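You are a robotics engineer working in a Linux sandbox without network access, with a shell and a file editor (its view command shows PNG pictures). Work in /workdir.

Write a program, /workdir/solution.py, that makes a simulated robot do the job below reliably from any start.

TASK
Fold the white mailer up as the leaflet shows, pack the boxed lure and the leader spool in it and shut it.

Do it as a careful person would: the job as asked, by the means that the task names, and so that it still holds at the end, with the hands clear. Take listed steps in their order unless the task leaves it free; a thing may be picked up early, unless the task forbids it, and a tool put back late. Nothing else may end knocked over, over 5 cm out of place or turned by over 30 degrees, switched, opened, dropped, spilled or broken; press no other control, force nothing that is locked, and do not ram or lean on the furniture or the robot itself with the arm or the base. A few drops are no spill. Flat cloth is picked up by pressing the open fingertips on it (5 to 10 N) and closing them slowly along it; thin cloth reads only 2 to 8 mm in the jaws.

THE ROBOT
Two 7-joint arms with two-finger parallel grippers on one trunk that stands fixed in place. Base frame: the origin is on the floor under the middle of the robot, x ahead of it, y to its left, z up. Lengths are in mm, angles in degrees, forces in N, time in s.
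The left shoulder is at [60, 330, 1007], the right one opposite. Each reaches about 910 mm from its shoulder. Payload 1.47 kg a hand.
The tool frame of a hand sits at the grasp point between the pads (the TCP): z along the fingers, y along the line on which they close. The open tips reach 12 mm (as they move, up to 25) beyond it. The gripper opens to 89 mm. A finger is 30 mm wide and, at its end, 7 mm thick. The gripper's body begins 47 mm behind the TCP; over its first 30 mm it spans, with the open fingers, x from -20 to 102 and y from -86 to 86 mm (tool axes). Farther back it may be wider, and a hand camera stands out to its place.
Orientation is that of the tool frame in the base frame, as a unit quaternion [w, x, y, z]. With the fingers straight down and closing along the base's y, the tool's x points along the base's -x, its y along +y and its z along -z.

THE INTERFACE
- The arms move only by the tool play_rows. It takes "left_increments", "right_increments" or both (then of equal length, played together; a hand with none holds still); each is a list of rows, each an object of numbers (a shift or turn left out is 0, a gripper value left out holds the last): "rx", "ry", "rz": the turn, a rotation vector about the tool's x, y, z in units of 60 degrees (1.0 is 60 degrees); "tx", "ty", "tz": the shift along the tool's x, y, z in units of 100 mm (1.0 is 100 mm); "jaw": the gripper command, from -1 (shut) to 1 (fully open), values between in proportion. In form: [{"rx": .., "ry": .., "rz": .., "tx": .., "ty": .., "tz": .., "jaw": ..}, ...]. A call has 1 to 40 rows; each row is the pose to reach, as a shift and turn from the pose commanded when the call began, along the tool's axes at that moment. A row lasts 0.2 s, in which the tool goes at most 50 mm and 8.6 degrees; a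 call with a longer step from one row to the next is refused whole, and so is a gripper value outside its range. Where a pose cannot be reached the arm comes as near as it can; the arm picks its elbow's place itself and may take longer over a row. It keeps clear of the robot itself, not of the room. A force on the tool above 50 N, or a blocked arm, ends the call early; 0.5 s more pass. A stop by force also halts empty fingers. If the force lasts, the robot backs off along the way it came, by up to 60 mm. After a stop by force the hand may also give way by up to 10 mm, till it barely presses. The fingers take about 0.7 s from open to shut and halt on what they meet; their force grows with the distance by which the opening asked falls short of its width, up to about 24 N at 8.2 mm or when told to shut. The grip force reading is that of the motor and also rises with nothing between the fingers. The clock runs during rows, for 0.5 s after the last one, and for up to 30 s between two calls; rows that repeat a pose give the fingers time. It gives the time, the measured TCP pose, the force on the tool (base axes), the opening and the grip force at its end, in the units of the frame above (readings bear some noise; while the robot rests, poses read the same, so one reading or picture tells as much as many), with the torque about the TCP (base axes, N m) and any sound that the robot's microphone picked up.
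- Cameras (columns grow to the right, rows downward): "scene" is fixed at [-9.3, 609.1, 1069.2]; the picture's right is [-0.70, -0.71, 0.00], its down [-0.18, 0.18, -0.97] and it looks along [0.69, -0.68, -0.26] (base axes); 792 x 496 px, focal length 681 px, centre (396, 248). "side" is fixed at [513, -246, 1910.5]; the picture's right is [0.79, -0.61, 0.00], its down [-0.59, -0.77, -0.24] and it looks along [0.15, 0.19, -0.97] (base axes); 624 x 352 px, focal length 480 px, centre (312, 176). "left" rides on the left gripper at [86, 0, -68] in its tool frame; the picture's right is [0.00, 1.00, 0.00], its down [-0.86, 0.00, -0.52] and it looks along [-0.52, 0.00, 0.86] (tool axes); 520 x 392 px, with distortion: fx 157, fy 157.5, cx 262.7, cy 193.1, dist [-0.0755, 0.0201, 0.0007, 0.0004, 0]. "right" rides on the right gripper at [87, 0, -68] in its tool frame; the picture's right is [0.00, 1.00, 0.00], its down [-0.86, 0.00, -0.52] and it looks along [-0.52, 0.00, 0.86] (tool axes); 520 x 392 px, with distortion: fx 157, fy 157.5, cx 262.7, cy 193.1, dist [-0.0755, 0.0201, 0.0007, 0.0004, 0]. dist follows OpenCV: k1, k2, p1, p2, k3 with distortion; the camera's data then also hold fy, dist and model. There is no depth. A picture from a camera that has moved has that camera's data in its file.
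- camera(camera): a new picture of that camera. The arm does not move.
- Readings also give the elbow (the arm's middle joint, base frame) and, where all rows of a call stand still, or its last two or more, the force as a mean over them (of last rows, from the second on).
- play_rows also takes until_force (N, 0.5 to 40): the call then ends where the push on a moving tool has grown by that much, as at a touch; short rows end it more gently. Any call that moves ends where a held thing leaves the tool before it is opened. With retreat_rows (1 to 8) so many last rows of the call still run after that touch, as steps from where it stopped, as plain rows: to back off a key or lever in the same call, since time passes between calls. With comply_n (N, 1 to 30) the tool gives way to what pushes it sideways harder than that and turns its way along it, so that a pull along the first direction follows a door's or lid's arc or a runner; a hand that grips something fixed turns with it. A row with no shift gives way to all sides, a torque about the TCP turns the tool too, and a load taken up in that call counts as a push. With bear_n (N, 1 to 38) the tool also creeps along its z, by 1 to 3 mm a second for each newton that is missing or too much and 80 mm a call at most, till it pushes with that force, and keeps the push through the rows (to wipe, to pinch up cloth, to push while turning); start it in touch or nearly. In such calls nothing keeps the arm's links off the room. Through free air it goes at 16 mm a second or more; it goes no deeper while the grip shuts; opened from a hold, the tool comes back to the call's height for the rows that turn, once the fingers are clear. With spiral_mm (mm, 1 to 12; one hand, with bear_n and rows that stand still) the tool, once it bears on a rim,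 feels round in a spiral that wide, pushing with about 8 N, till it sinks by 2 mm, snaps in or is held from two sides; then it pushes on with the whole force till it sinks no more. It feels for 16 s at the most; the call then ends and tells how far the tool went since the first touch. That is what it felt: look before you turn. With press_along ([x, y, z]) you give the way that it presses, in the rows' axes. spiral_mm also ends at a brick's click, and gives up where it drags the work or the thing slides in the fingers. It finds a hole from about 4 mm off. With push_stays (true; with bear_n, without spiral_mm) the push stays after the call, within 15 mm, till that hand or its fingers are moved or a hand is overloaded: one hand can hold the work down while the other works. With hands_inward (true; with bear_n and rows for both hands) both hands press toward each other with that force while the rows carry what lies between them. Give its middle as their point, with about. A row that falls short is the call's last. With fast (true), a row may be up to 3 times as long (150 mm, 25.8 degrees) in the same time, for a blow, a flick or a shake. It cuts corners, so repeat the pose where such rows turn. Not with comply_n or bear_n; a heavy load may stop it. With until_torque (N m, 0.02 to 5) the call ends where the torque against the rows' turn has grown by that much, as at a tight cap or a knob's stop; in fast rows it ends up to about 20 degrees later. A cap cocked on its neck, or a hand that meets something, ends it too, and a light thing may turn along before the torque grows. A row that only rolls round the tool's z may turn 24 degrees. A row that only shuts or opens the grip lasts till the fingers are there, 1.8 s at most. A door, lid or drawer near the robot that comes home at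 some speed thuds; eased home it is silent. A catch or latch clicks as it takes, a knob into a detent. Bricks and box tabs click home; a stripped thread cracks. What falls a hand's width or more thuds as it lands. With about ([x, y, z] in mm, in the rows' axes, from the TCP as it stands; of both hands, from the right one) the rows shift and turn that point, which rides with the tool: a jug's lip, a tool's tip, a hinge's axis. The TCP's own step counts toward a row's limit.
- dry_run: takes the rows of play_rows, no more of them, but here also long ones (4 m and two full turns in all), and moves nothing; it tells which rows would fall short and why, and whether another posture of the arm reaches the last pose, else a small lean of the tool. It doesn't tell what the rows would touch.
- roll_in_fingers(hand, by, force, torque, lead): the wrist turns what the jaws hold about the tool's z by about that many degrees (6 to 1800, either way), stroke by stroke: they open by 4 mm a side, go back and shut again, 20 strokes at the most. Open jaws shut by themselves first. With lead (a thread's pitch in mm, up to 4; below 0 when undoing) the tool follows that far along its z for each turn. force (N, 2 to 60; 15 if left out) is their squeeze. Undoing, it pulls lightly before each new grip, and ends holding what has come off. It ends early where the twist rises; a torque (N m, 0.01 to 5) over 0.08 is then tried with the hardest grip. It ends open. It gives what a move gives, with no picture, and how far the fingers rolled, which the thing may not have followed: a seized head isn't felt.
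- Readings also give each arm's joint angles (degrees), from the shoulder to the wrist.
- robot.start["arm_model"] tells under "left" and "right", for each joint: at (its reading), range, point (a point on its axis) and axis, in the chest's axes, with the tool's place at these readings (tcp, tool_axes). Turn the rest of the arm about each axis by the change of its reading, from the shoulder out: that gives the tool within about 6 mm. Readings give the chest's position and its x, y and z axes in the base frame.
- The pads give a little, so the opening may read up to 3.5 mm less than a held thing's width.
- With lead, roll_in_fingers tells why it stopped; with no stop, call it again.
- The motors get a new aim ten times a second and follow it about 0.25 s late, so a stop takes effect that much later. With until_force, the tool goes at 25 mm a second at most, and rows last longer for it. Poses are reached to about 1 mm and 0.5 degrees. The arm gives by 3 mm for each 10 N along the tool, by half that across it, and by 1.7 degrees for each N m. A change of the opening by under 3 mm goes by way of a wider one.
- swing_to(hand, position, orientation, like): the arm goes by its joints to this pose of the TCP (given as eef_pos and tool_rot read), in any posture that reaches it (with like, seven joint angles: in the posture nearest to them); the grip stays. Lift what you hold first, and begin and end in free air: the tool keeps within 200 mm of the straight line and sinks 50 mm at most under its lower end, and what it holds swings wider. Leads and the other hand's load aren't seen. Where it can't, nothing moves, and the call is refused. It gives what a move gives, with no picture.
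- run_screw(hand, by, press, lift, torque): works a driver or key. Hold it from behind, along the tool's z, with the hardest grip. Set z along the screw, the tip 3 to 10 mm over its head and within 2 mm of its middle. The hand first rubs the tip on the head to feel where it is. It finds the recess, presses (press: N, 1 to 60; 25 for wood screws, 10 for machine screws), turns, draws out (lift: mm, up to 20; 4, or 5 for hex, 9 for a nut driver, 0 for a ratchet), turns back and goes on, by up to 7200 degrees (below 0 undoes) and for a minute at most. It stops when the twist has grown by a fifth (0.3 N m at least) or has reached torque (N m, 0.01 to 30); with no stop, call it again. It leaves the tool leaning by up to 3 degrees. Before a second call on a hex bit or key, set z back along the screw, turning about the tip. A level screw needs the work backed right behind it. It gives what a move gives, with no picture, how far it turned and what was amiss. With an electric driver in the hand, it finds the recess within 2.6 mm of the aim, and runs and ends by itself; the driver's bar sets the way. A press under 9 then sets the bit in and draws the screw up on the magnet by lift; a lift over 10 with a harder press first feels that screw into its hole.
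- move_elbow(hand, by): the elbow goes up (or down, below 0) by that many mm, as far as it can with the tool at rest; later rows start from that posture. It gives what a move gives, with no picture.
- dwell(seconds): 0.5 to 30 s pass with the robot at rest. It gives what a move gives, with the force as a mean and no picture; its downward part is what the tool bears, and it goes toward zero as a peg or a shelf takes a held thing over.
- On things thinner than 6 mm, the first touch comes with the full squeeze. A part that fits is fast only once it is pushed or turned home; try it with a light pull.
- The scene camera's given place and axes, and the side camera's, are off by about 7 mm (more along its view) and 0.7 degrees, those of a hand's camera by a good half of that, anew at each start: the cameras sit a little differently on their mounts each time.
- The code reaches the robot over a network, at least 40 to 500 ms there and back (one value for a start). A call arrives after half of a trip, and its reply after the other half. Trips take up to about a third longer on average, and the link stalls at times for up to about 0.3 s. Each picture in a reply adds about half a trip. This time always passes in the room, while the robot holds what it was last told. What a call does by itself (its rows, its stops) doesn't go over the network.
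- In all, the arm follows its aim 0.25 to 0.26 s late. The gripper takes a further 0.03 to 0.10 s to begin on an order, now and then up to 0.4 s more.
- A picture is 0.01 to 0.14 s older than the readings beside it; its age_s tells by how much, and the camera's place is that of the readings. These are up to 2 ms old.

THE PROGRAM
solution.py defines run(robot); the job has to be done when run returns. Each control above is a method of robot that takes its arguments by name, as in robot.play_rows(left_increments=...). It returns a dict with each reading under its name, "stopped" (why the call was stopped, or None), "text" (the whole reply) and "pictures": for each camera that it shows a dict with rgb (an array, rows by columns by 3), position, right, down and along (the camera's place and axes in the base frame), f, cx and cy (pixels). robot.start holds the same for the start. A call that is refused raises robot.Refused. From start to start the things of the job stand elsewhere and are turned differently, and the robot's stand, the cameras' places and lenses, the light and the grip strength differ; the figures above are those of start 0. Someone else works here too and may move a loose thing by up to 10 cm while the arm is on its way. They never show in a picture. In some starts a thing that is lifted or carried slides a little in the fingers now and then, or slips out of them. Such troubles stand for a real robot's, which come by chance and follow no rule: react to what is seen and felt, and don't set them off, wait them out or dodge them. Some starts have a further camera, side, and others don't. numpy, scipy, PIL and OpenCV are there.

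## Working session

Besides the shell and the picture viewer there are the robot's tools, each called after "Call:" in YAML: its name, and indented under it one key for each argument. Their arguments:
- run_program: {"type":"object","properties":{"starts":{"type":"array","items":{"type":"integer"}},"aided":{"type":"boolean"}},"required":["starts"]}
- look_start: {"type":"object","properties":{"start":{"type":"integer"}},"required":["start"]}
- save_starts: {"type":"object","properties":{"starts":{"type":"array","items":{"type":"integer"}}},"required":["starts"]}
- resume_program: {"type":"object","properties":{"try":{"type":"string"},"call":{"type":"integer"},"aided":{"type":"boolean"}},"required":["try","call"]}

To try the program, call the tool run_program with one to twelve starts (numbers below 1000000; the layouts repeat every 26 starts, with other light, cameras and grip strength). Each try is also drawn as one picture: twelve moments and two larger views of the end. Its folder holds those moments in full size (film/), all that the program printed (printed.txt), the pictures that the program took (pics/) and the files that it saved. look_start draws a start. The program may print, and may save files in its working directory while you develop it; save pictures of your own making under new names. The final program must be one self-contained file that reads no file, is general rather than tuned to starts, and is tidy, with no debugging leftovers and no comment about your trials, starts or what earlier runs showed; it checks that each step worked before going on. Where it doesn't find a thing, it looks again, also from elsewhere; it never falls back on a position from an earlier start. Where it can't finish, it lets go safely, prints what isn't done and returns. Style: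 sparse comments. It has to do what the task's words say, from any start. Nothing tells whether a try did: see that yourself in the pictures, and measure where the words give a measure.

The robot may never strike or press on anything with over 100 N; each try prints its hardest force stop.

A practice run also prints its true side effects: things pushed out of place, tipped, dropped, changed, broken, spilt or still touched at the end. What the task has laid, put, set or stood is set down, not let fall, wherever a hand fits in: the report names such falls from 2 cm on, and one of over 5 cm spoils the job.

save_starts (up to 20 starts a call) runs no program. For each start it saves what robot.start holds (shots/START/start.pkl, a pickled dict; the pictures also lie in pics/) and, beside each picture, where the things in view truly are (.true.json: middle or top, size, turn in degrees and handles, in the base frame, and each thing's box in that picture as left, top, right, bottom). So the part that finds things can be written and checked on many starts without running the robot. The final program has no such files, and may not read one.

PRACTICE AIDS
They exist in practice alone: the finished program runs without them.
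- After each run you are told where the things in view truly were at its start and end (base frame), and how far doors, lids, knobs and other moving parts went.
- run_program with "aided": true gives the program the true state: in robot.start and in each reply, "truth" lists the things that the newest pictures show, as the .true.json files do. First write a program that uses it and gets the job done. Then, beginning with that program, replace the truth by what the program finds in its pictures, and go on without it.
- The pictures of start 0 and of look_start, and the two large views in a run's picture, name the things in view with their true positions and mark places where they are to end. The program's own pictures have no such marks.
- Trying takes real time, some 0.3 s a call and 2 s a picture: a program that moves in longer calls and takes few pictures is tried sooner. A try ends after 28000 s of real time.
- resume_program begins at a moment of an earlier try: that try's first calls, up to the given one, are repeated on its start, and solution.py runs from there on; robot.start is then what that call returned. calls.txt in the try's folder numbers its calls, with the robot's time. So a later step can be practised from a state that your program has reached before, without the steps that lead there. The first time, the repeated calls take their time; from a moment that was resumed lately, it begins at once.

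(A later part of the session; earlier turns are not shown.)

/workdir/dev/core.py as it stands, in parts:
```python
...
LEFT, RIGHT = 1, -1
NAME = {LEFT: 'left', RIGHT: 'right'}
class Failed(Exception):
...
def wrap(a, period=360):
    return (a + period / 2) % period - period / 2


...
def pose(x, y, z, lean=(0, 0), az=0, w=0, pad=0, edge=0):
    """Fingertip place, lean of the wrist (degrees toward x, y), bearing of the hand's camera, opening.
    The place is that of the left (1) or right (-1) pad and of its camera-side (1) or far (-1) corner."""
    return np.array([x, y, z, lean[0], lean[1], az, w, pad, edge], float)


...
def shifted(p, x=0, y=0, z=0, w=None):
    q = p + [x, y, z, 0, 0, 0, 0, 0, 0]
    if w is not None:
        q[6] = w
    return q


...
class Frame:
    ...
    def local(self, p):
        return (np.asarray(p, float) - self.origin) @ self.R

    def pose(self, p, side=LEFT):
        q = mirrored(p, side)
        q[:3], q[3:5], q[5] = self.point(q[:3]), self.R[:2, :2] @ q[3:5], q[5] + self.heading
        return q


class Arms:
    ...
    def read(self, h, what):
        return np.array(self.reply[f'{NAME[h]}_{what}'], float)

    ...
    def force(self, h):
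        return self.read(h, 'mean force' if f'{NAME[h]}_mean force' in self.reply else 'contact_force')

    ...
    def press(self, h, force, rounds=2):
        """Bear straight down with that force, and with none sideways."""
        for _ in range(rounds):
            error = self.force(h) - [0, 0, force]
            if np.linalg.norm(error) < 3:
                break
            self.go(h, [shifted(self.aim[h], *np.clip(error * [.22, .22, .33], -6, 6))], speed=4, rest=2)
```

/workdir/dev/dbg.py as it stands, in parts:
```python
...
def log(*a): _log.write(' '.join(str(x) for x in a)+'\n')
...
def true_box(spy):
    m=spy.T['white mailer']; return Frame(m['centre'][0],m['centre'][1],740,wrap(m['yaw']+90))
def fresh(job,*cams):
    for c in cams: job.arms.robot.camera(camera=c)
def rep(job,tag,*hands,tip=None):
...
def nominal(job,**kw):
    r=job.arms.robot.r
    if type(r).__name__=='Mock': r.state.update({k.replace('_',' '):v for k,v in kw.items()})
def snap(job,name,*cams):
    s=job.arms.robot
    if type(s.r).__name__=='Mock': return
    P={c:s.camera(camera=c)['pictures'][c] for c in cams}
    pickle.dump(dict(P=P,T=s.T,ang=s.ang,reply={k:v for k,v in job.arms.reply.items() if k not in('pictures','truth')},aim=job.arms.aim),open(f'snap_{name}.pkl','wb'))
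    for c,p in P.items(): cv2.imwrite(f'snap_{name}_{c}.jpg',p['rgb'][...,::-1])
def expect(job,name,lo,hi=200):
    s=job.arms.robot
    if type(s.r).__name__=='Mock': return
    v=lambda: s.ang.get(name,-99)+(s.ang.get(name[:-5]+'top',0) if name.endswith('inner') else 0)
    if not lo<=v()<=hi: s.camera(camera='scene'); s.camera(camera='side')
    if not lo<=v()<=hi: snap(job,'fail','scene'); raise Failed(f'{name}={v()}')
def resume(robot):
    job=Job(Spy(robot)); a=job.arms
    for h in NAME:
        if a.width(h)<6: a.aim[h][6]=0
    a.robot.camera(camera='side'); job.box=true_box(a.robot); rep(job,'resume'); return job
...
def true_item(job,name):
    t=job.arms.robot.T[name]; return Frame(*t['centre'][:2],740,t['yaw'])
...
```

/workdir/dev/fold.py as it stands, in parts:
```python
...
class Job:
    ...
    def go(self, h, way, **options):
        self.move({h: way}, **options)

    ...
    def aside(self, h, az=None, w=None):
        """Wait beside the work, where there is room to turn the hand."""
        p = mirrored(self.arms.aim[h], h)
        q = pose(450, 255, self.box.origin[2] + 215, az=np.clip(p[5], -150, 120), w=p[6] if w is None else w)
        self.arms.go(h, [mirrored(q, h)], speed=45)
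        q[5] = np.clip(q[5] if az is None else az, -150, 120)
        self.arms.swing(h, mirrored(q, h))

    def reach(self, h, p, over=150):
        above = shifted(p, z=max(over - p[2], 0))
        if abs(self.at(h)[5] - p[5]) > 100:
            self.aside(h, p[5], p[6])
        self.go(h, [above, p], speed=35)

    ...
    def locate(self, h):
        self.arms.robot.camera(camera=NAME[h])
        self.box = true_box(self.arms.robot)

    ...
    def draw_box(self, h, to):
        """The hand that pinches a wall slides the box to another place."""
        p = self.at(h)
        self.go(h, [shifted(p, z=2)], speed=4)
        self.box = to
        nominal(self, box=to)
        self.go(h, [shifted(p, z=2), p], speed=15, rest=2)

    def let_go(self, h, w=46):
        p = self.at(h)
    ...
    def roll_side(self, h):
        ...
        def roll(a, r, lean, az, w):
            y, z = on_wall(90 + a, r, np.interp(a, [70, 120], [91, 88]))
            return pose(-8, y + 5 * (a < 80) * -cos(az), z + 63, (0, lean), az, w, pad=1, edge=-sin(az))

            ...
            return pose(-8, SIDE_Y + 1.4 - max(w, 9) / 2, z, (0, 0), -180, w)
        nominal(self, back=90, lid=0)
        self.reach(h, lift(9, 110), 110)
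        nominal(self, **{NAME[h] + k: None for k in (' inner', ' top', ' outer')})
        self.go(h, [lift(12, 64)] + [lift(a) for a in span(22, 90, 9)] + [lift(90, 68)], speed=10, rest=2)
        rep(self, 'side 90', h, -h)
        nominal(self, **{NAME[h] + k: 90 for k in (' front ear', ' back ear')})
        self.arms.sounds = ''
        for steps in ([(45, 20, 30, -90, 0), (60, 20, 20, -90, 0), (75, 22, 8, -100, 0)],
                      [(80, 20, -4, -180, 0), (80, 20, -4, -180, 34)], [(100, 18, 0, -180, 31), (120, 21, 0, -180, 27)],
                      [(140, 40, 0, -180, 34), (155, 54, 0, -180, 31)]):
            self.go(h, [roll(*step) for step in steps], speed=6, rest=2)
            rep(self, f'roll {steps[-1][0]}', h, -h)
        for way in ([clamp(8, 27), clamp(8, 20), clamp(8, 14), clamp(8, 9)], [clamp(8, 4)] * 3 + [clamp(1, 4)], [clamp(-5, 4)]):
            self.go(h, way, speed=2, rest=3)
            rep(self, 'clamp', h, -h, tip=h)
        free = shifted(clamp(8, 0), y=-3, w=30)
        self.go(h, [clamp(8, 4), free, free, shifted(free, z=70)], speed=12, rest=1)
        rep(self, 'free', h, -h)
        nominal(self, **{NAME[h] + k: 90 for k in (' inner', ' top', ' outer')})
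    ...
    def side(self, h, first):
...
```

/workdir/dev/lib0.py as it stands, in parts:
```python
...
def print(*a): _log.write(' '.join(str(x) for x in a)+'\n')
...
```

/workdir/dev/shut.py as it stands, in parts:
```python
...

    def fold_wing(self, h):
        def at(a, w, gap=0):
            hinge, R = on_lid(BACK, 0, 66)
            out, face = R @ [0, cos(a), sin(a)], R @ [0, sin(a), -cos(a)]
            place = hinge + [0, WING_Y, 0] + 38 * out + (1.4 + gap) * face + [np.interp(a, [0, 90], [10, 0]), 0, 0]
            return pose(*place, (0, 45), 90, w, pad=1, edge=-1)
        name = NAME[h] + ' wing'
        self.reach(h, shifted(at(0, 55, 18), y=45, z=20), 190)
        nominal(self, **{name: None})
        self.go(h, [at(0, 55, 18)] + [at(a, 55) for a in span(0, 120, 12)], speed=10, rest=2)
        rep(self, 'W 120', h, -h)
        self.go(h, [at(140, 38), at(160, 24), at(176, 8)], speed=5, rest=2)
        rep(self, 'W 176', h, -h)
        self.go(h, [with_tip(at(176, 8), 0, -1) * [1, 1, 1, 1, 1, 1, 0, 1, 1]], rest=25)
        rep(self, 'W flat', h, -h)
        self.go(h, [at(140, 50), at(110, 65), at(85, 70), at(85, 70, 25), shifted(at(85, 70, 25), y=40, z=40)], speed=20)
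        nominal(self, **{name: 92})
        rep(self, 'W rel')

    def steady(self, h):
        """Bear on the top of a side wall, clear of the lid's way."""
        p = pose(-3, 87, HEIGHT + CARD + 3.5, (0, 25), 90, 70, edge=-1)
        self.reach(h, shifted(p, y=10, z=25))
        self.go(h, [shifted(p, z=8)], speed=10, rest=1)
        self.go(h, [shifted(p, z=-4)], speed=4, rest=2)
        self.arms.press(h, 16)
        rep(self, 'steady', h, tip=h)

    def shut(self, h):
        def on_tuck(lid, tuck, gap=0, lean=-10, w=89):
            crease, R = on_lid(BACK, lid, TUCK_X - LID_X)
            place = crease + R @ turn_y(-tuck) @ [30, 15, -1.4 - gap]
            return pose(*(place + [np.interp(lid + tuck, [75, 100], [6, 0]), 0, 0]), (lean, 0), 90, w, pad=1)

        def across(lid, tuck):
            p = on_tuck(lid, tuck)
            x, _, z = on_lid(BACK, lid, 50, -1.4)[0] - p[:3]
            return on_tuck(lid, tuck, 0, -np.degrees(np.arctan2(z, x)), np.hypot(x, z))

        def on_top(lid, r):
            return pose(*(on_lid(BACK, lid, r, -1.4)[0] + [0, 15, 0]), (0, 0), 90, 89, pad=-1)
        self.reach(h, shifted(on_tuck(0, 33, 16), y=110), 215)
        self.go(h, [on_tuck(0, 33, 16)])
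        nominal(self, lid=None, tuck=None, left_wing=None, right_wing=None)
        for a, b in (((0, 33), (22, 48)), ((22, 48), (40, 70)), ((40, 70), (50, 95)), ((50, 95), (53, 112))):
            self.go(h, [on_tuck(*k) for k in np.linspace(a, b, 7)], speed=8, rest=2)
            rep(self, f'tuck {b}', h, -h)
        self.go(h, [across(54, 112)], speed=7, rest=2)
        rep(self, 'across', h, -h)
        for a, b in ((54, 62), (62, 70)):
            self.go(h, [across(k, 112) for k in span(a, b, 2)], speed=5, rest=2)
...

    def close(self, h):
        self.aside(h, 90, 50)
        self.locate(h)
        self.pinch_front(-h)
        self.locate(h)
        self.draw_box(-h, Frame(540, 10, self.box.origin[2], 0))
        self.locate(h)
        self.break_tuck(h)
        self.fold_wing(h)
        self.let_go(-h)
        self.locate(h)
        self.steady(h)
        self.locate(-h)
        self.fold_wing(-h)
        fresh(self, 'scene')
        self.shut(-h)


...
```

Call:
run_program:
  starts: [49,39]
  aided: true

```text
start 49: the program ran to its end; ended at 464 s after 189 calls; force stops 0; side effects: mailer on the floor; picture: runs/048_start49/film.png
truly, at the start (base frame, mm): white mailer middle [572.0, 48.0, 741.0], turned -94.0 degrees; boxed lure middle [781.0, 262.0, 749.0], turned 99.0 degrees; white mailer inside top [576.0, 47.0, 743.0], turned -94.0 degrees; leader spool middle [652.0, -338.0, 748.0], turned 86.0 degrees; white mailer right inner wall middle [557.0, -143.0, 741.0], turned to 0.0 degrees (shut 90.0, open 0.0); white mailer right wall top middle [559.0, -110.0, 741.0], turned to 0.0 degrees (shut 90.0, open 0.0); white mailer right front ear middle [475.0, -61.0, 741.0], turned to -0.0 degrees (shut 90.0, open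 0.0); white mailer right outer wall middle [562.0, -76.0, 741.0], turned to -0.0 degrees (shut 90.0, open 0.0); white mailer right back ear middle [651.0, -75.0, 741.0], turned to 0.0 degrees (shut 90.0, open 0.0); white mailer front wall middle [483.0, 55.0, 741.0], turned to 0.0 degrees (shut 90.0, open 0.0); white mailer left front ear middle [493.0, 170.0, 741.0], turned to -0.0 degrees (shut 90.0, open 0.0); white mailer back wall middle [661.0, 41.0, 741.0], turned to -0.0 degrees (shut 90.0, open 0.0); white mailer right lid wing middle [741.0, -70.0, 741.0], turned to 0.0 degrees (shut 90.0, open 0.0); white mailer left wall top middle [584.0, 205.0, 741.0], turned to 0.0 degrees (shut 90.0, open 0.0); white mailer left outer wall middle [581.0, 171.0, 741.0], turned to -0.0 degrees (shut 90.0, open 0.0); white mailer left inner wall middle [586.0, 238.0, 741.0], turned to 0.0 degrees (shut 90.0, open 0.0)
truly, at the end (base frame, mm): white mailer middle [442.0, 128.0, 60.0], turned -96.0 degrees; boxed lure middle [781.0, 262.0, 749.0], turned 99.0 degrees; leader spool middle [652.0, -338.0, 748.0], turned 86.0 degrees
truly, parts that move: white mailer right inner wall turns from 90 (shut) to 0 (open) degrees: 0 at the start, -0.6 to 108.8 on the way, 97.5 at the end; white mailer right wall top turns from 90 (shut) to 0 (open) degrees: 0 at the start, -0.9 to 93.6 on the way, 81.7 at the end; white mailer right front ear turns from 90 (shut) to 0 (open) degrees: -0 at the start, -15.9 to 151.8 on the way, 89.5 at the end; white mailer right outer wall turns from 90 (shut) to 0 (open) degrees: -0 at the start, -0 to 91 on the way, 89.6 at the end; white mailer right back ear turns from 90 (shut) to 0 (open) degrees: 0 at the start, -74.7 to 143.7 on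 the way, 89.5 at the end; white mailer front wall turns from 90 (shut) to 0 (open) degrees: 0 at the start, 0 to 142.4 on the way, 91.2 at the end; white mailer left front ear turns from 90 (shut) to 0 (open) degrees: -0 at the start, -15.9 to 145.9 on the way, 89.5 at the end; white mailer back wall turns from 90 (shut) to 0 (open) degrees: -0 at the start, -0 to 161.4 on the way, 91.3 at the end

start 39: the program ran to its end; ended at 231 s after 93 calls; force stops 0; side effects: mailer front is still touched; picture: runs/048_start39/film.png
truly, at the start (base frame, mm): white mailer middle [567.0, 23.0, 741.0], turned -93.0 degrees; boxed lure middle [791.0, 299.0, 749.0], turned -120.0 degrees; white mailer inside top [571.0, 23.0, 743.0], turned -93.0 degrees; leader spool middle [745.0, -187.0, 748.0], turned -41.0 degrees; white mailer left inner wall middle [576.0, 214.0, 741.0], turned to 0.0 degrees (shut 90.0, open 0.0); white mailer left front ear middle [484.0, 144.0, 741.0], turned to -0.0 degrees (shut 90.0, open 0.0); white mailer left wall top middle [574.0, 181.0, 741.0], turned to 0.0 degrees (shut 90.0, open 0.0); white mailer left outer wall middle [573.0, 147.0, 741.0], turned to -0.0 degrees (shut 90.0, open 0.0); white mailer left back ear middle [661.0, 135.0, 741.0], turned to 0.0 degrees (shut 90.0, open 0.0); white mailer front wall middle [478.0, 28.0, 741.0], turned to 0.0 degrees (shut 90.0, open 0.0); white mailer back wall middle [657.0, 19.0, 741.0], turned to -0.0 degrees (shut 90.0, open 0.0); white mailer left lid wing middle [750.0, 120.0, 741.0], turned to 0.0 degrees (shut 90.0, open 0.0); white mailer right front ear middle [474.0, -88.0, 741.0], turned to -0.0 degrees (shut 90.0, open 0.0); white mailer lid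 middle [744.0, 15.0, 741.0], turned to -0.0 degrees (shut 90.0, open 0.0)
truly, at the end (base frame, mm): white mailer middle [587.0, 21.0, 743.0], turned -90.0 degrees; boxed lure middle [791.0, 299.0, 749.0], turned -120.0 degrees; white mailer inside top [591.0, 21.0, 745.0], turned -90.0 degrees; leader spool middle [745.0, -187.0, 748.0], turned -41.0 degrees; white mailer front wall middle [528.0, 21.0, 775.0], turned to 88.9 degrees (shut 90.0, open 0.0); white mailer left front ear middle [528.0, 137.0, 775.0], turned to -1.6 degrees (shut 90.0, open 0.0); white mailer right inner wall middle [588.0, -98.0, 823.0], turned to 7.0 degrees (shut 90.0, open 0.0); white mailer right lid wing middle [655.0, -85.0, 860.0], turned to 0.0 degrees (shut 90.0, open 0.0); white mailer left outer wall middle [587.0, 145.0, 745.0], turned to 0.7 degrees (shut 90.0, open 0.0); white mailer right wall top middle [588.0, -111.0, 792.0], turned to 57.7 degrees (shut 90.0, open 0.0); white mailer left wall top middle [587.0, 179.0, 746.0], turned to 0.7 degrees (shut 90.0, open 0.0); white mailer tuck flap middle [662.0, 19.0, 944.0], turned to 0.0 degrees (shut 90.0, open 0.0); white mailer back wall middle [649.0, 21.0, 773.0], turned to 86.3 degrees (shut 90.0, open 0.0); white mailer lid middle [655.0, 20.0, 861.0], turned to 0.3 degrees (shut 90.0, open 0.0); white mailer right front ear middle [554.0, -71.0, 773.0], turned to 85.8 degrees (shut 90.0, open 0.0); white mailer right back ear middle [622.0, -72.0, 773.0], turned to 83.6 degrees (shut 90.0, open 0.0)
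truly, parts that move: white mailer left inner wall turns from 90 (shut) to 0 (open) degrees: 0 at the start, 0 to 0 on the way, -0 at the end; white mailer left front ear turns from 90 (shut) to 0 (open) degrees: -0 at the start, -15.3 to -0 on the way, -1.6 at the end; white mailer left wall top turns from 90 (shut) to 0 (open) degrees: 0 at the start, 0 to 0.7 on the way, 0.7 at the end; white mailer left outer wall turns from 90 (shut) to 0 (open) degrees: -0 at the start, -0 to 1.7 on the way, 0.7 at the end; white mailer left back ear turns from 90 (shut) to 0 (open) degrees: 0 at the start, -76 to 0 on the way, -39.6 at the end; white mailer front wall turns from 90 (shut) to 0 (open) degrees: 0 at the start, 0 to 142.3 on the way, 88.9 at the end; white mailer back wall turns from 90 (shut) to 0 (open) degrees: -0 at the start, -0 to 161.8 on the way, 86.3 at the end; white mailer left lid wing turns from 90 (shut) to 0 (open) degrees: 0 at the start, 0 to 8.2 on the way, 1.3 at the end
```

```bash
cd /workdir; n=$(ls runs | tail -1 | cut -c1-3); for d in runs/${n}_*; do echo == $d; sed -n '/side lift/,$p' $d/log.txt | grep -v "ear\b\|ear:\|side push\|side walk\|side pinch\|all rel" | cut -c1-150 | head -80; done
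```

```text
== runs/048_start39
[73] side lift: rF[-0.6 -2.6 -0.1] w3 lF[1.7 1.3 3.5] w3 B=83 rfe=86 ro=55 ri=2 rt=22 rbe=82 M[589, 12, 743, 0, 1]
[75] side rel: rfe=82 ro=23 ri=7 rt=29 rbe=73 M[587, 12, 741, 0, 0]
[78] side 90: rF[-0.2 -1.3 -1.2] w0 lF[0.2 1.4 2.3] w3 rfe=89 ro=88 ri=4 rt=-2 rbe=89 M[588, 12, 744, 1, 1]
[79] roll 75: rF[ 0.1 -8.1  2.6] w0 lF[-0.3  7.5  0.1] w3 lo=2 rfe=91 ro=90 rt=19 rbe=91 M[589, 27, 744, 2, 2]
[80] roll 80: rF[ 1.8 -1.   3.7] w35 lF[-1.7  0.4  0.1] w3 ri=14 rt=48 M[585, 20, 743, -1, 1]
[81] roll 120: rF[0.4 0.5 5.3] w29 lF[-0.7 -0.2 -0.2] w3 rfe=89 ro=84 rt=67 rbe=88
[82] roll 155: rF[-0.  -0.4  8.6] w39 lF[ 0.2 -1.3  0. ] w3 B=85 ro=87 ri=11 rt=93 M[587, 21, 743, 0, 1]
[83] clamp: rF[ 1.   6.7 11.7] w37 lF[ 0.4 -3.5 -0.2] w3 tip[ -3.8 -88.8  19.3] ri=13 rt=96
[84] clamp: rF[-7.   1.5 24.4] w37 lF[ 1.9 -4.3  0. ] w3 tip[ -3.  -88.   19.2] M[587, 19, 743, -1, 1]
[85] clamp: rF[-10.4   0.9  32.4] w38 lF[ 2.  -4.2 -0.1] w3 tip[ -2.4 -87.1  18.5] ri=20 rt=99
[86] free: rF[ 0.  -1.1  0.9] w31 lF[-0.9 -0.7 -0.5] w3 ro=76 ri=8 rt=70 M[587, 21, 743, 0, 1]
[87] seat: rF[-3.2 -1.3  9. ] w0 lF[ 1.6 -0.1 -0.1] w3 tip[ -8.6 -99.2  62. ] B=86 rfe=87 ro=58 ri=12 rt=98 rbe=86
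[90] side rel: ri=7 rt=58 rbe=84
FAILED right inner=64.7
== runs/048_start49
[68] side lift: rF[-2.5 -1.6 -0.5] w3 lF[2.  0.3 4.9] w3 ri=5 rt=20 rfe=86 ro=53 rbe=82 B=84 lo=2 M[592, 12, 745, 0, 2]
[70] side rel: ri=9 rt=24 rfe=82 ro=22 rbe=75 M[590, 12, 742, 0, 1]
[73] side 90: rF[-0.3 -1.3 -0.6] w0 lF[0.3 1.9 3.7] w3 ri=-1 rt=-1 rfe=89 ro=89 rbe=89 B=82 lo=1 M[590, 14, 742, 0, 1]
[74] roll 75: rF[  1.5 -10.8   1.4] w0 lF[-1.5  8.4  4.1] w3 rt=28 rfe=107 ro=91 rbe=95 M[592, 20, 743, 2, 1]
[75] roll 80: rF[ 1.2 -0.7  2.6] w34 lF[-0.9  0.5  0.1] w3 ri=12 rt=63 rfe=90 rbe=90 M[588, 14, 742, 0, 0]
[76] roll 120: rF[0.2 0.2 4.8] w27 lF[-0.5 -0.4 -0.2] w3 ri=23 rt=83 B=84
[77] roll 155: rF[-0.1  1.4  1. ] w31 lF[-0.1 -1.3 -0. ] w3 ri=61 rt=94 ro=89
[78] clamp: rF[0.3 2.6 3.8] w9 lF[-0.1 -1.8  0.3] w3 tip[ -6.2 -90.3  10.3] ri=109 rt=71 B=86
[79] clamp: rF[-6.  -1.4 16.4] w9 lF[ 0.9 -2.4  0.1] w3 tip[ -6.1 -90.1  10.4]
  [80] heard: click, click
[80] clamp: rF[-6.  -2.3 20.2] w9 lF[ 1.2 -2.5  0.1] w3 tip[ -5.5 -89.9   6.1] ri=100 rt=80
[81] free: rF[ 0.2 -0.4 -0.4] w30 lF[ 0.6  0.  -0.3] w3
[82] seat: rF[-4.3 -1.2 10.8] w0 lF[ 1.4 -0.1 -0.1] w3 tip[ -6.5 -92.1  63.8]
[85] side rel:
[95] pinch F: rF[-2.4 -0.8 11.5] w3
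[109] side lift: lF[-1.   0.5 -2.7] w3 rF[ 1.5 -0.7  6.9] w3 lfe=87 lt=6 lo=58 li=16 lbe=84 M[590, 14, 742, 0, 0]
[111] side rel: lfe=81 B=84 lt=7 lo=32 li=27 lbe=75
[114] side 90: lF[-0.1  1.1  0. ] w0 rF[ 0.2 -2.8  7.3] w3 lfe=89 lt=1 lo=87 li=-3 lbe=89 M[590, 12, 741, 0, 0]
[115] roll 75: lF[0.3 3.1 3.1] w0 rF[-0.3 -2.9  7.3] w2 lt=34 lo=90 li=30
[116] roll 80: lF[-0.2 -0.4  3.2] w35 rF[-0.2 -2.6  6.9] w2 lt=52 lo=87 li=33
[117] roll 120: lF[ 0.2 -0.   3. ] w27 rF[-0.  -1.9  6.8] w2 lt=79
[118] roll 155: lF[-0.6 -1.2  1.1] w32 rF[-0.3 -1.4  6.3] w3 lt=89 lo=90 li=66
[119] clamp: lF[ 1.5 -2.7  1.8] w11 rF[-0.3 -0.5  6.2] w3 tip[-5.6 89.6  9.4] lt=69 li=109 M[588, 14, 741, 0, 0]
[120] clamp: lF[-4.3  1.8 14.6] w9 rF[0.4 0.4 5.4] w3 tip[-5.7 90.5  9.5] lt=71
[121] clamp: lF[-7.3  3.3 20.8] w9 rF[0.8 0.6 5. ] w3 tip[-4.6 90.4  6.4] lt=78 li=102
[122] free: lF[ 0.4 -0.6  0.6] w30 rF[0.1 0.3 6.9] w3
  [123] heard: click, click
[123] seat: lF[-4.6  1.6 11.7] w0 rF[0.2 0.1 5.3] w3 tip[-4.9 90.  64. ] lt=81 li=98
[126] side rel:
[141] pinch F: rF[-3.2 -1.6 11. ] w3
[147] T pinch: lF[ 0.5 -0.2  1.8] w3 rF[ 0.2 -1.3  9.1] w3 L=2 M[541, 10, 741, 0, 0]
[148] T bent: lF[-2.   1.3  3.7] w3 rF[ 0.7 -0.7  9.2] w3 L=-4 T=63
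[149] T rel: L=-0 T=31
[151] W 120: lF[ 2.   7.1 -0.1] w57 rF[-1.  -4.3 10. ] w3 B=91 L=9 lw=46 M[543, 6, 744, -1, 2]
[152] W 176: lF[ 1.8 11.2  4.3] w9 rF[ 0.6 -7.   9.3] w4 L=6 lw=38 M[546, -1, 741, -4, 0]
[153] W flat: lF[ 2.2 11.6  4. ] w0 rF[-0.3 -7.8  9.8] w4 lw=27
[154] W rel: lw=25 M[539, 11, 743, 1, 1]
[161] steady: lF[ 0.1 -0.  -0.2] w70 tip[ 13.2 107.6  52.8] T=28 M[533, -12, 741, 6, 0]
[164] W 120: rF[ 0.2  0.1 -0.3] w55 lF[-0.1  0.1 -0. ] w70 rw=8 M[506, -11, 741, -9, 0]
[165] W 176: rF[-0.5  0.3  0.3] w7 lF[ 0.1  0.5 -0.1] w70
[166] W flat: rF[-0.1  0.1 -0.1] w0 lF[-0.   0.1 -0.1] w70
[167] W rel:
[171] tuck (22, 48): rF[0.2 0.1 0.9] w89 lF[-0.   0.2  0.2] w70 L=11
[172] tuck (40, 70): rF[-0.7  0.9  7.3] w89 lF[ 0.  -0.2  0.2] w70 ri=98 rw=4 lt=88 li=91 L=32 lw=18 T=33 M[502, -11, 741, -9, 0]
  [173] heard: thud
[173] tuck (50, 95): rF[-0.2  0.  -0.1] w89 lF[ 0.1  0.1 -0.1] w70 M[439, 128, 64, -6, 91]
[174] tuck (53, 112): rF[-0.3 -0.2  0.1] w89 lF[-0.   0.2 -0.1] w70 M[442, 128, 60, -6, 90]
[175] across: rF[-0.1  0.1  0.1] w63 lF[-0.2 -0.1  0.4] w70
[176] lid 62: rF[ 0.2 -0.   0.1] w63 lF[-0.3 -0.  -0.2] w70
[177] lid 70: rF[-0.2 -0.3 -0.2] w63 lF[0.2 0.  0.1] w70
[178] tuck rel: rF[-0.4 -0.1  0.2] w88
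[179] lid 93: rF[-0.4 -0.  -0.1] w88 lF[ 0.3  0.  -0.3] w70
[181] lid pressed: rF[ 0.1  0.  -0.1] w88
[183] lid rel:
[187] end:
[189] end:
```

```bash
cd /workdir; ls runs/048_start39/film runs/048_start39/pics | tr '\n' ' ' | cut -c1-900; echo; sed -n '78,88p' runs/048_start39/calls.txt; sed -n '146,156p' runs/048_start49/calls.txt;  ls runs/048_start49/film | tr '\n' ' '; ls -la --time-style=full-iso runs/048_start49/{log.txt,film.png} runs/048_start39/{log.txt,film.png}
```

```text
runs/048_start39/film: 00_0s.png 01_22s.png 02_40s.png 03_54s.png 04_72s.png 05_92s.png 06_111s.png 07_143s.png 08_169s.png 09_189s.png 10_223s.png 11_231s.png  runs/048_start39/pics: 000_left.json 000_left.png 000_right.json 000_right.png 000_scene.json 000_scene.png 000_side.json 000_side.png 009_left.json 009_left.png 015_left.json 015_left.png 028_right.json 028_right.png 035_left.json 035_left.png 058_left.json 058_left.png 068_scene.json 068_scene.png 071_right.json 071_right.png 076_right.json 076_right.png 079_right.json 079_right.png 089_right.json 089_right.png 100_right.json 100_right.png 116_side.json 116_side.png 117_right.json 117_right.png 118_scene.json 118_scene.png 119_side.json 119_side.png 120_scene.json 120_scene.png 

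78 198.9 s play_rows
79 201.7 s play_rows
80 205.7 s play_rows
81 207.4 s play_rows
82 210.1 s play_rows
83 213.5 s play_rows
84 220.8 s play_rows
85 222.6 s play_rows
86 225.6 s play_rows
87 229.2 s play_rows
88 230.5 s play_rows
146 350.8 s play_rows
147 354.9 s play_rows
148 361.3 s play_rows
149 365.6 s play_rows
150 367.6 s play_rows
151 371.9 s play_rows
152 374.7 s play_rows
153 380.7 s play_rows
154 383.2 s play_rows
155 386.1 s play_rows
156 386.1 s camera
00_0s.png 01_26s.png 02_53s.png 03_80s.png 04_105s.png 05_137s.png 06_171s.png 07_218s.png 08_283s.png 09_349s.png 10_411s.png 11_464s.png -rw-r--r-- 1 agent agent 1443617 1970-01-01 00:00:00.000000000 +0000 runs/048_start39/film.png
-rw-r--r-- 1 agent agent    2499 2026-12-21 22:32:26.876231127 +0000 runs/048_start39/log.txt
-rw-r--r-- 1 agent agent 1492737 1970-01-01 00:00:00.000000000 +0000 runs/048_start49/film.png
-rw-r--r-- 1 agent agent    5302 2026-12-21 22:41:10.079092062 +0000 runs/048_start49/log.txt
```

View /workdir/runs/048_start39/film.png

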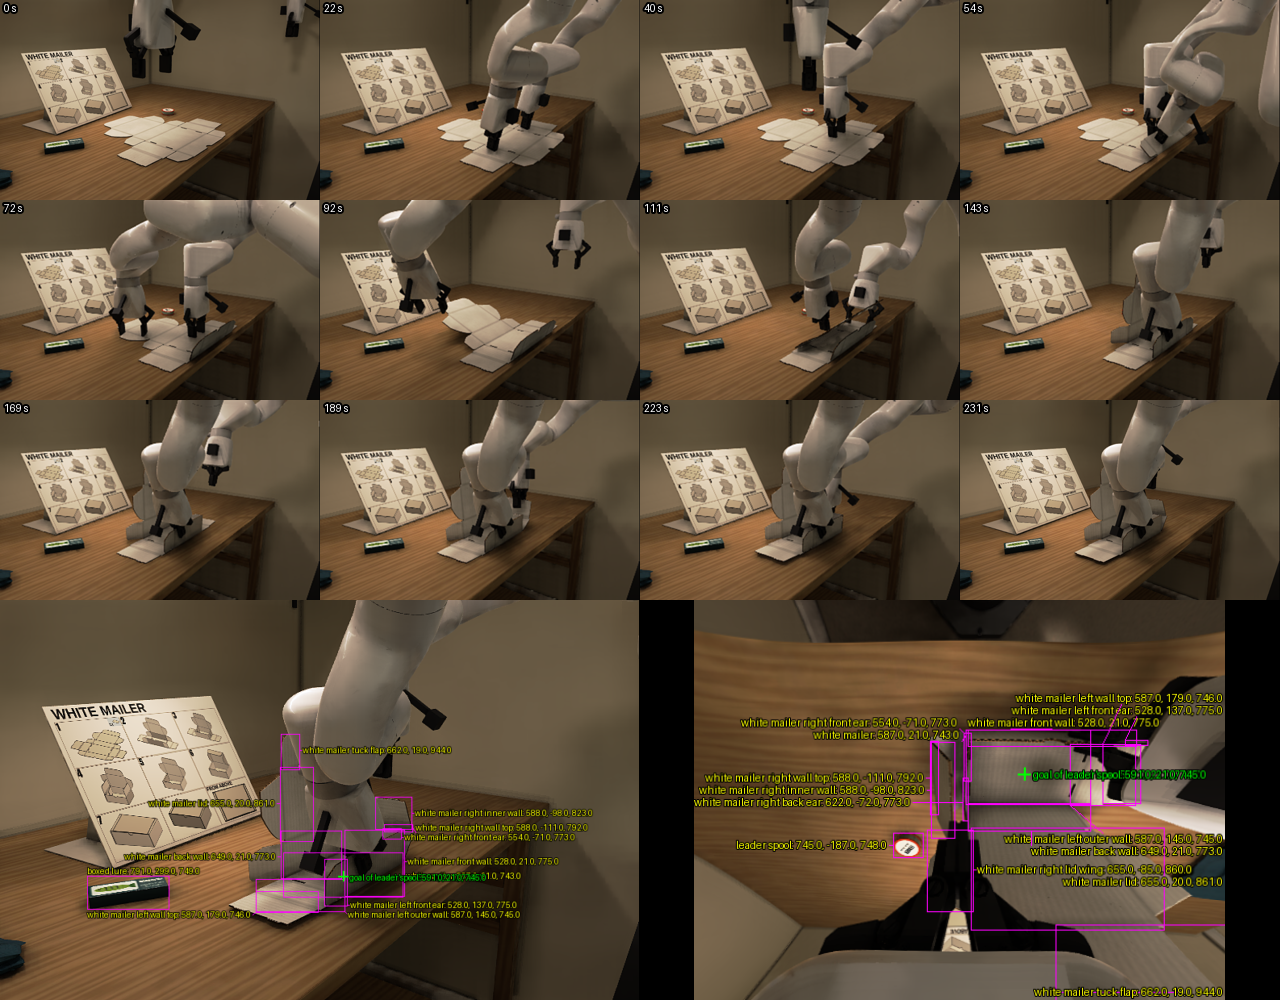

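```bash
cd /workdir/dev; python3 - <<'E'
s=open('fold.py').read()
a=s.index("        for steps in ([(45, 20, 30"); b=s.index("            self.go(h, [roll(*step) for step in steps]")
s=s[:a]+'''        for steps in ([(15, 36, 35, -90, 0), (30, 38, 32, -90, 0), (45, 40, 28, -90, 0)], [(60, 42, 20, -90, 0), (75, 46, 10, -100, 0)],
                      [(75, 42, 8, -180, 0), (75, 42, 8, -180, 54)], [(90, 40, 6, -180, 52), (110, 42, 3, -180, 48)],
                      [(135, 47, 0, -180, 41), (155, 54, 0, -180, 31)]):
'''+s[b:]
s=s.replace("""        self.go(h, [shifted(p, z=2), p], speed=15, rest=2)
""","""        self.go(h, [shifted(p, z=2), p], speed=15, rest=2)
        self.arms.press(h, 12)
""")
open('fold.py','w').write(s)
s=open('shut.py').read()
a=s.index("    def fold_wing"); b=s.index("    def steady")
s=s[:a]+'''    def fold_wing(self, h):
        """The lid gives way to the push, so the finger's way is wider than the wing's own arc."""
        def at(x, y, w=60):
            return pose(x, y, 122, (0, 45), 90, w, pad=1, edge=-1)
        name = NAME[h] + ' wing'
        self.reach(h, shifted(at(100, 118), y=45, z=20), 190)
        nominal(self, **{name: None})
        for way in ([at(100, 118), at(80, 118), at(42, 118)], [at(26, 108), at(20, 95)], [at(24, 82), at(30, 66, 55)],
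                    [at(42, 52, 40), at(54, 45, 24), at(62, 44, 8)]):
            self.go(h, way, speed=7, rest=2)
            rep(self, f'W {way[-1][:2]}', h, -h)
        self.go(h, [at(66, 44, 0)], rest=25)
        rep(self, 'W flat', h, -h)
        self.go(h, [at(40, 52, 50), at(28, 70, 65), at(22, 95, 70), at(15, 115, 70), shifted(at(15, 155, 70), z=40)], speed=20)
        nominal(self, **{name: 92})
        rep(self, 'W rel')
        expect(self, name, 60)

'''+s[b:]
s=s.replace("""        rep(self, 'steady', h, tip=h)
""","""        rep(self, 'steady', h, tip=h)
        if self.arms.force(h)[2] < 8 and not hasattr(self.arms.robot.r, 'note'):
            raise Failed('the box is not held')
""")
a=s.index("    def shut"); b=s.index("    def close")
s=s[:a]+s[a:b].replace('BACK','90')+s[b:]
s=s.replace("self.reach(h, shifted(on_tuck(0, 33, 16), y=110), 215)\n        self.go(h, [on_tuck(0, 33, 16)])","self.reach(h, shifted(on_tuck(-4, 30, 14), y=110), 215)\n        self.go(h, [on_tuck(-4, 30, 14)])")
open('shut.py','w').write(s)
E
cat > pack.py <<'E'

    def pick(self, h, thing, az, lean, width):
        p = pose(*thing.origin + [0, 0, 7], lean, az, min(width + 30, 89))
        self.aside(h, h * az, p[6])
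        self.arms.go(h, [shifted(p, z=110), shifted(p, z=30)], speed=35)
        self.arms.go(h, [p], speed=10, rest=1)
        self.arms.go(h, [shifted(p, w=width), shifted(p, w=0)], rest=4)
        rep(self, 'picked', h)
        self.arms.go(h, [shifted(p, z=15, w=0)], speed=8)

    def pack_lure(self, h):
        fresh(self, 'side')
        thing = true_item(self, 'boxed lure')
        az = h * wrap(h * thing.heading, 180)
        self.pick(h, thing, az, (0, 0), 45)
        az = 90 * np.sign(h * az)
        p = pose(-13, 0, 19, az=az)
        self.go(h, [pose(-13, 230, 24, az=az), pose(-13, 165, 100, az=az), shifted(p, z=81)], speed=20)
        self.go(h, [p], speed=8, rest=2)
        rep(self, 'lure in', h)
        self.go(h, [shifted(p, w=53)], rest=3)
        self.go(h, [shifted(p, z=25, w=53), pose(-40, 0, 50, (12, 0), az)], speed=10, rest=2)
        fresh(self, NAME[h])
        log('lure', true_box(self.arms.robot).local(true_item(self, 'boxed lure').origin))
        self.go(h, [pose(-47, 0, 26, (12, 0), az)], speed=6, rest=1)
        self.go(h, [pose(-46, 0, 14, (12, 0), az)], speed=4, rest=2)
        rep(self, 'gap', h, tip=h)
        self.go(h, [pose(-28, 0, 12, (3, 0), az), pose(-10, 0, 12, (-5, 0), az), pose(7, 0, 13, (-12, 0), az)], speed=6, rest=2)
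        rep(self, 'pushed', h, tip=h)
        self.go(h, [pose(-10, 0, 16, (-5, 0), az), pose(-15, 0, 110, (-5, 0), az)])
        fresh(self, NAME[h])
        log('lure', true_box(self.arms.robot).local(true_item(self, 'boxed lure').origin))
        self.aside(h)

    def pack_spool(self, h):
        fresh(self, 'side')
        thing = true_item(self, 'leader spool')
        self.pick(h, thing, h * -140, (0, 0), 54)
        self.locate(-h)
        p = pose(-21, 0, 11, az=-180)
        self.go(h, [pose(-21, 230, 24, az=-140), pose(-21, 150, 95, az=-160), shifted(p, z=84)], speed=20)
        self.go(h, [p], speed=8, rest=2)
        rep(self, 'spool in', h)
        self.go(h, [shifted(p, w=64)], rest=3)
        self.go(h, [shifted(p, z=110, w=64)], speed=20)
        fresh(self, NAME[h])
        log('spool', true_box(self.arms.robot).local(true_item(self, 'leader spool').origin))
        self.aside(h)
E
cat > r2.py <<'E'

def run(robot):
    job=resume(robot)
    try:
        fresh(job,'left','right','scene'); rep(job,'state'); log(job.arms.robot.ang)
        expect(job,'left inner',172); expect(job,'right inner',172)
        job.locate(LEFT)
        job.pack_lure(LEFT); job.pack_spool(RIGHT); snap(job,'packed','scene','left','right')
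        job.close(LEFT)
    except Failed as e: log('FAILED',e)
E
./mk fold.py pack.py shut.py r2.py; sed -n '126,135p' ../runs/048_start49/calls.txt | tr '\n' ';'
```

```text
126 320.5 s camera;127 323.2 s play_rows;128 325.6 s play_rows;129 326.9 s swing_to;130 328.7 s play_rows;131 329.4 s swing_to;132 329.5 s camera;133 329.6 s camera;134 329.6 s camera;135 332.0 s play_rows;
```

Call:
resume_program:
  try: "048_start49"
  call: 131
  aided: true

```text
start 49: the program ran to its end; ended at 327 s after 7 calls; force stops 0; side effects: mailer left side is still touched; mailer left inner is still touched; mailer does not stay where it was left; picture: runs/049_start49/film.png
truly, at the start (base frame, mm): white mailer middle [572.0, 48.0, 741.0], turned -94.0 degrees; boxed lure middle [781.0, 262.0, 749.0], turned 99.0 degrees; white mailer inside top [576.0, 47.0, 743.0], turned -94.0 degrees; leader spool middle [652.0, -338.0, 748.0], turned 86.0 degrees; white mailer right inner wall middle [557.0, -143.0, 741.0], turned to 0.0 degrees (shut 90.0, open 0.0); white mailer right wall top middle [559.0, -110.0, 741.0], turned to 0.0 degrees (shut 90.0, open 0.0); white mailer right front ear middle [475.0, -61.0, 741.0], turned to -0.0 degrees (shut 90.0, open 0.0); white mailer right outer wall middle [562.0, -76.0, 741.0], turned to -0.0 degrees (shut 90.0, open 0.0); white mailer right back ear middle [651.0, -75.0, 741.0], turned to 0.0 degrees (shut 90.0, open 0.0); white mailer front wall middle [483.0, 55.0, 741.0], turned to 0.0 degrees (shut 90.0, open 0.0); white mailer left front ear middle [493.0, 170.0, 741.0], turned to -0.0 degrees (shut 90.0, open 0.0); white mailer back wall middle [661.0, 41.0, 741.0], turned to -0.0 degrees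 (shut 90.0, open 0.0); white mailer right lid wing middle [741.0, -70.0, 741.0], turned to 0.0 degrees (shut 90.0, open 0.0); white mailer left wall top middle [584.0, 205.0, 741.0], turned to 0.0 degrees (shut 90.0, open 0.0); white mailer left outer wall middle [581.0, 171.0, 741.0], turned to -0.0 degrees (shut 90.0, open 0.0); white mailer left inner wall middle [586.0, 238.0, 741.0], turned to 0.0 degrees (shut 90.0, open 0.0)
truly, at the end (base frame, mm): white mailer middle [486.0, 219.0, 858.0], turned -58.0 degrees; boxed lure middle [781.0, 262.0, 749.0], turned 99.0 degrees; white mailer inside top [489.0, 220.0, 859.0], turned -58.0 degrees; leader spool middle [652.0, -338.0, 748.0], turned 86.0 degrees; white mailer left wall top middle [455.0, 258.0, 959.0], turned to 13.6 degrees (shut 90.0, open 0.0); white mailer left inner wall middle [459.0, 255.0, 931.0], turned to 133.0 degrees (shut 90.0, open 0.0); white mailer left outer wall middle [448.0, 274.0, 930.0], turned to 90.3 degrees (shut 90.0, open 0.0); white mailer left front ear middle [418.0, 253.0, 927.0], turned to 89.9 degrees (shut 90.0, open 0.0); white mailer left back ear middle [482.0, 289.0, 933.0], turned to 89.9 degrees (shut 90.0, open 0.0); white mailer left lid wing middle [525.0, 279.0, 1018.0], turned to 1.1 degrees (shut 90.0, open 0.0); white mailer front wall middle [436.0, 174.0, 879.0], turned to 82.0 degrees (shut 90.0, open 0.0); white mailer back wall middle [546.0, 236.0, 889.0], turned to 81.8 degrees (shut 90.0, open 0.0); white mailer lid middle [573.0, 202.0, 965.0], turned to -0.3 degrees (shut 90.0, open 0.0); white mailer tuck flap middle [599.0, 170.0, 1039.0], turned to -0.0 degrees (shut 90.0, open 0.0); white mailer right front ear middle [503.0, 115.0,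 836.0], turned to 77.2 degrees (shut 90.0, open 0.0); white mailer right back ear middle [569.0, 151.0, 842.0], turned to 76.0 degrees (shut 90.0, open 0.0)
truly, parts that move: white mailer right inner wall turns from 90 (shut) to 0 (open) degrees: 0 at the start, 0 to 63.1 on the way, 35.8 at the end; white mailer right wall top turns from 90 (shut) to 0 (open) degrees: 0 at the start, -0.7 to 98.2 on the way, 57.2 at the end; white mailer right front ear turns from 90 (shut) to 0 (open) degrees: -0 at the start, -15.7 to 149 on the way, 77.2 at the end; white mailer right outer wall turns from 90 (shut) to 0 (open) degrees: -0 at the start, -0 to 90.5 on the way, 44.9 at the end; white mailer right back ear turns from 90 (shut) to 0 (open) degrees: 0 at the start, -74.9 to 141.8 on the way, 76 at the end; white mailer front wall turns from 90 (shut) to 0 (open) degrees: 0 at the start, 0 to 142.4 on the way, 82 at the end; white mailer left front ear turns from 90 (shut) to 0 (open) degrees: -0 at the start, -15.7 to 144.5 on the way, 89.9 at the end; white mailer back wall turns from 90 (shut) to 0 (open) degrees: -0 at the start, -0 to 161.4 on the way, 81.8 at the end
```

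```bash
cd /workdir; W=170 ./lg 70
```

```text
== runs/049_start49
[1] resume: lt=14 li=133 lo=90 lfe=90 lbe=90 F=82 B=82 rfe=77 rbe=76 M[486, 219, 858, 32, 30]
[4] state:
{'left top': 13.8, 'left inner': 133.0, 'left outer': 90.3, 'left front ear': 89.9, 'left back ear': 89.9, 'left wing': 1.1, 'front': 82.0, 'back': 81.8, 'lid': -0.3, 'tu
FAILED left inner=146.6
```

```bash
cd /workdir; python3 - <<'E'
import json,glob,numpy as np
names=set()
for n in range(26):
    T={}
    for f in glob.glob(f'shots/{n}/pics/*.true.json'):
        for t in json.load(open(f))['things']: T[t['name']]=t
    names|=set(T)
    m,l,s=T['white mailer'],T.get('boxed lure'),T.get('leader spool')
    f=lambda t,h:f"({t['centre'][0]:.0f},{t['centre'][1]:.0f}) y{t['yaw']:.0f} d{np.hypot(t['centre'][0]-60,t['centre'][1]-330*h):.0f}" if t else '-'
    print(n,f"M({m['centre'][0]:.0f},{m['centre'][1]:.0f}) h{(m['yaw']+270)%360-180:.0f}",'L',f(l,1),'S',f(s,-1),'side' if glob.glob(f'shots/{n}/pics/*side.png') else '')
print([n for n in names if not n.startswith('white')])
E
python3 - <<'E'
import cv2,numpy as np,glob
ims=[]
for n in range(26):
    f=glob.glob(f'/workdir/shots/{n}/pics/*scene.png')[0]; im=cv2.resize(cv2.imread(f),(317,198),interpolation=cv2.INTER_AREA); cv2.putText(im,str(n),(3,14),0,.5,(0,255,255)); ims.append(im)
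ims+=[np.zeros_like(ims[0])]*4
cv2.imwrite('/workdir/pics/a.png',np.vstack([np.hstack(ims[i:i+5]) for i in range(0,30,5)]))
E
```

```text
0 M(568,0) h25 L (649,284) y15 d591 S (753,-236) y122 d699 side
1 M(579,-59) h27 L (621,326) y-151 d561 S (573,-346) y-125 d513 side
2 M(683,-10) h-146 L (642,282) y58 d584 S (839,-250) y-34 d783 side
3 M(685,36) h177 L (873,407) y-95 d817 S (725,-274) y-3 d667 side
4 M(571,122) h-6 L (792,488) y-178 d749 S (681,-189) y-34 d637 side
5 M(631,31) h129 L (768,257) y-170 d712 S (730,-207) y-34 d681 side
6 M(580,48) h-17 L (741,325) y-150 d681 S (647,-311) y83 d587 side
7 M(570,0) h21 L (686,269) y107 d629 S (769,-155) y-3 d730 side
8 M(631,-164) h142 L (567,186) y-83 d527 S (848,-370) y113 d789 side
9 M(535,-35) h8 L (816,393) y71 d759 S (712,-311) y57 d652 side
10 M(557,112) h-18 L (791,503) y161 d751 S (790,-108) y36 d763 side
11 M(568,-96) h11 L (791,186) y18 d745 S (750,-429) y114 d697 side
12 M(570,113) h4 L (769,363) y66 d710 S (783,-180) y110 d738 side
13 M(567,23) h-3 L (791,298) y-120 d732 S (745,-188) y-41 d700 side
14 M(561,-161) h13 L (814,281) y-65 d756 S (720,-341) y-109 d660 side
15 M(608,117) h15 L (673,495) y-123 d635 S (739,-189) y8 d693 side
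16 M(580,-58) h-24 L (816,292) y-82 d757 S (720,-406) y177 d664 side
17 M(583,-17) h-3 L (781,210) y-99 d731 S (683,-345) y49 d623 side
18 M(569,-6) h9 L (698,280) y-63 d640 S (745,-362) y-129 d686 side
19 M(569,102) h-22 L (834,271) y-78 d776 S (747,-217) y36 d696 side
20 M(611,-12) h151 L (760,393) y-82 d703 S (702,-333) y72 d642 side
21 M(614,71) h-118 L (586,310) y-177 d526 S (736,-168) y101 d695 side
22 M(579,60) h-5 L (778,313) y-4 d718 S (721,-222) y112 d670 side
23 M(572,48) h-4 L (781,262) y99 d724 S (652,-338) y86 d592 side
24 M(595,76) h-20 L (843,331) y-83 d783 S (661,-277) y81 d603 side
25 M(579,94) h11 L (688,445) y-16 d638 S (667,-256) y63 d611 side
['teal t-shirt', 'leader spool', 'boxed lure']
```

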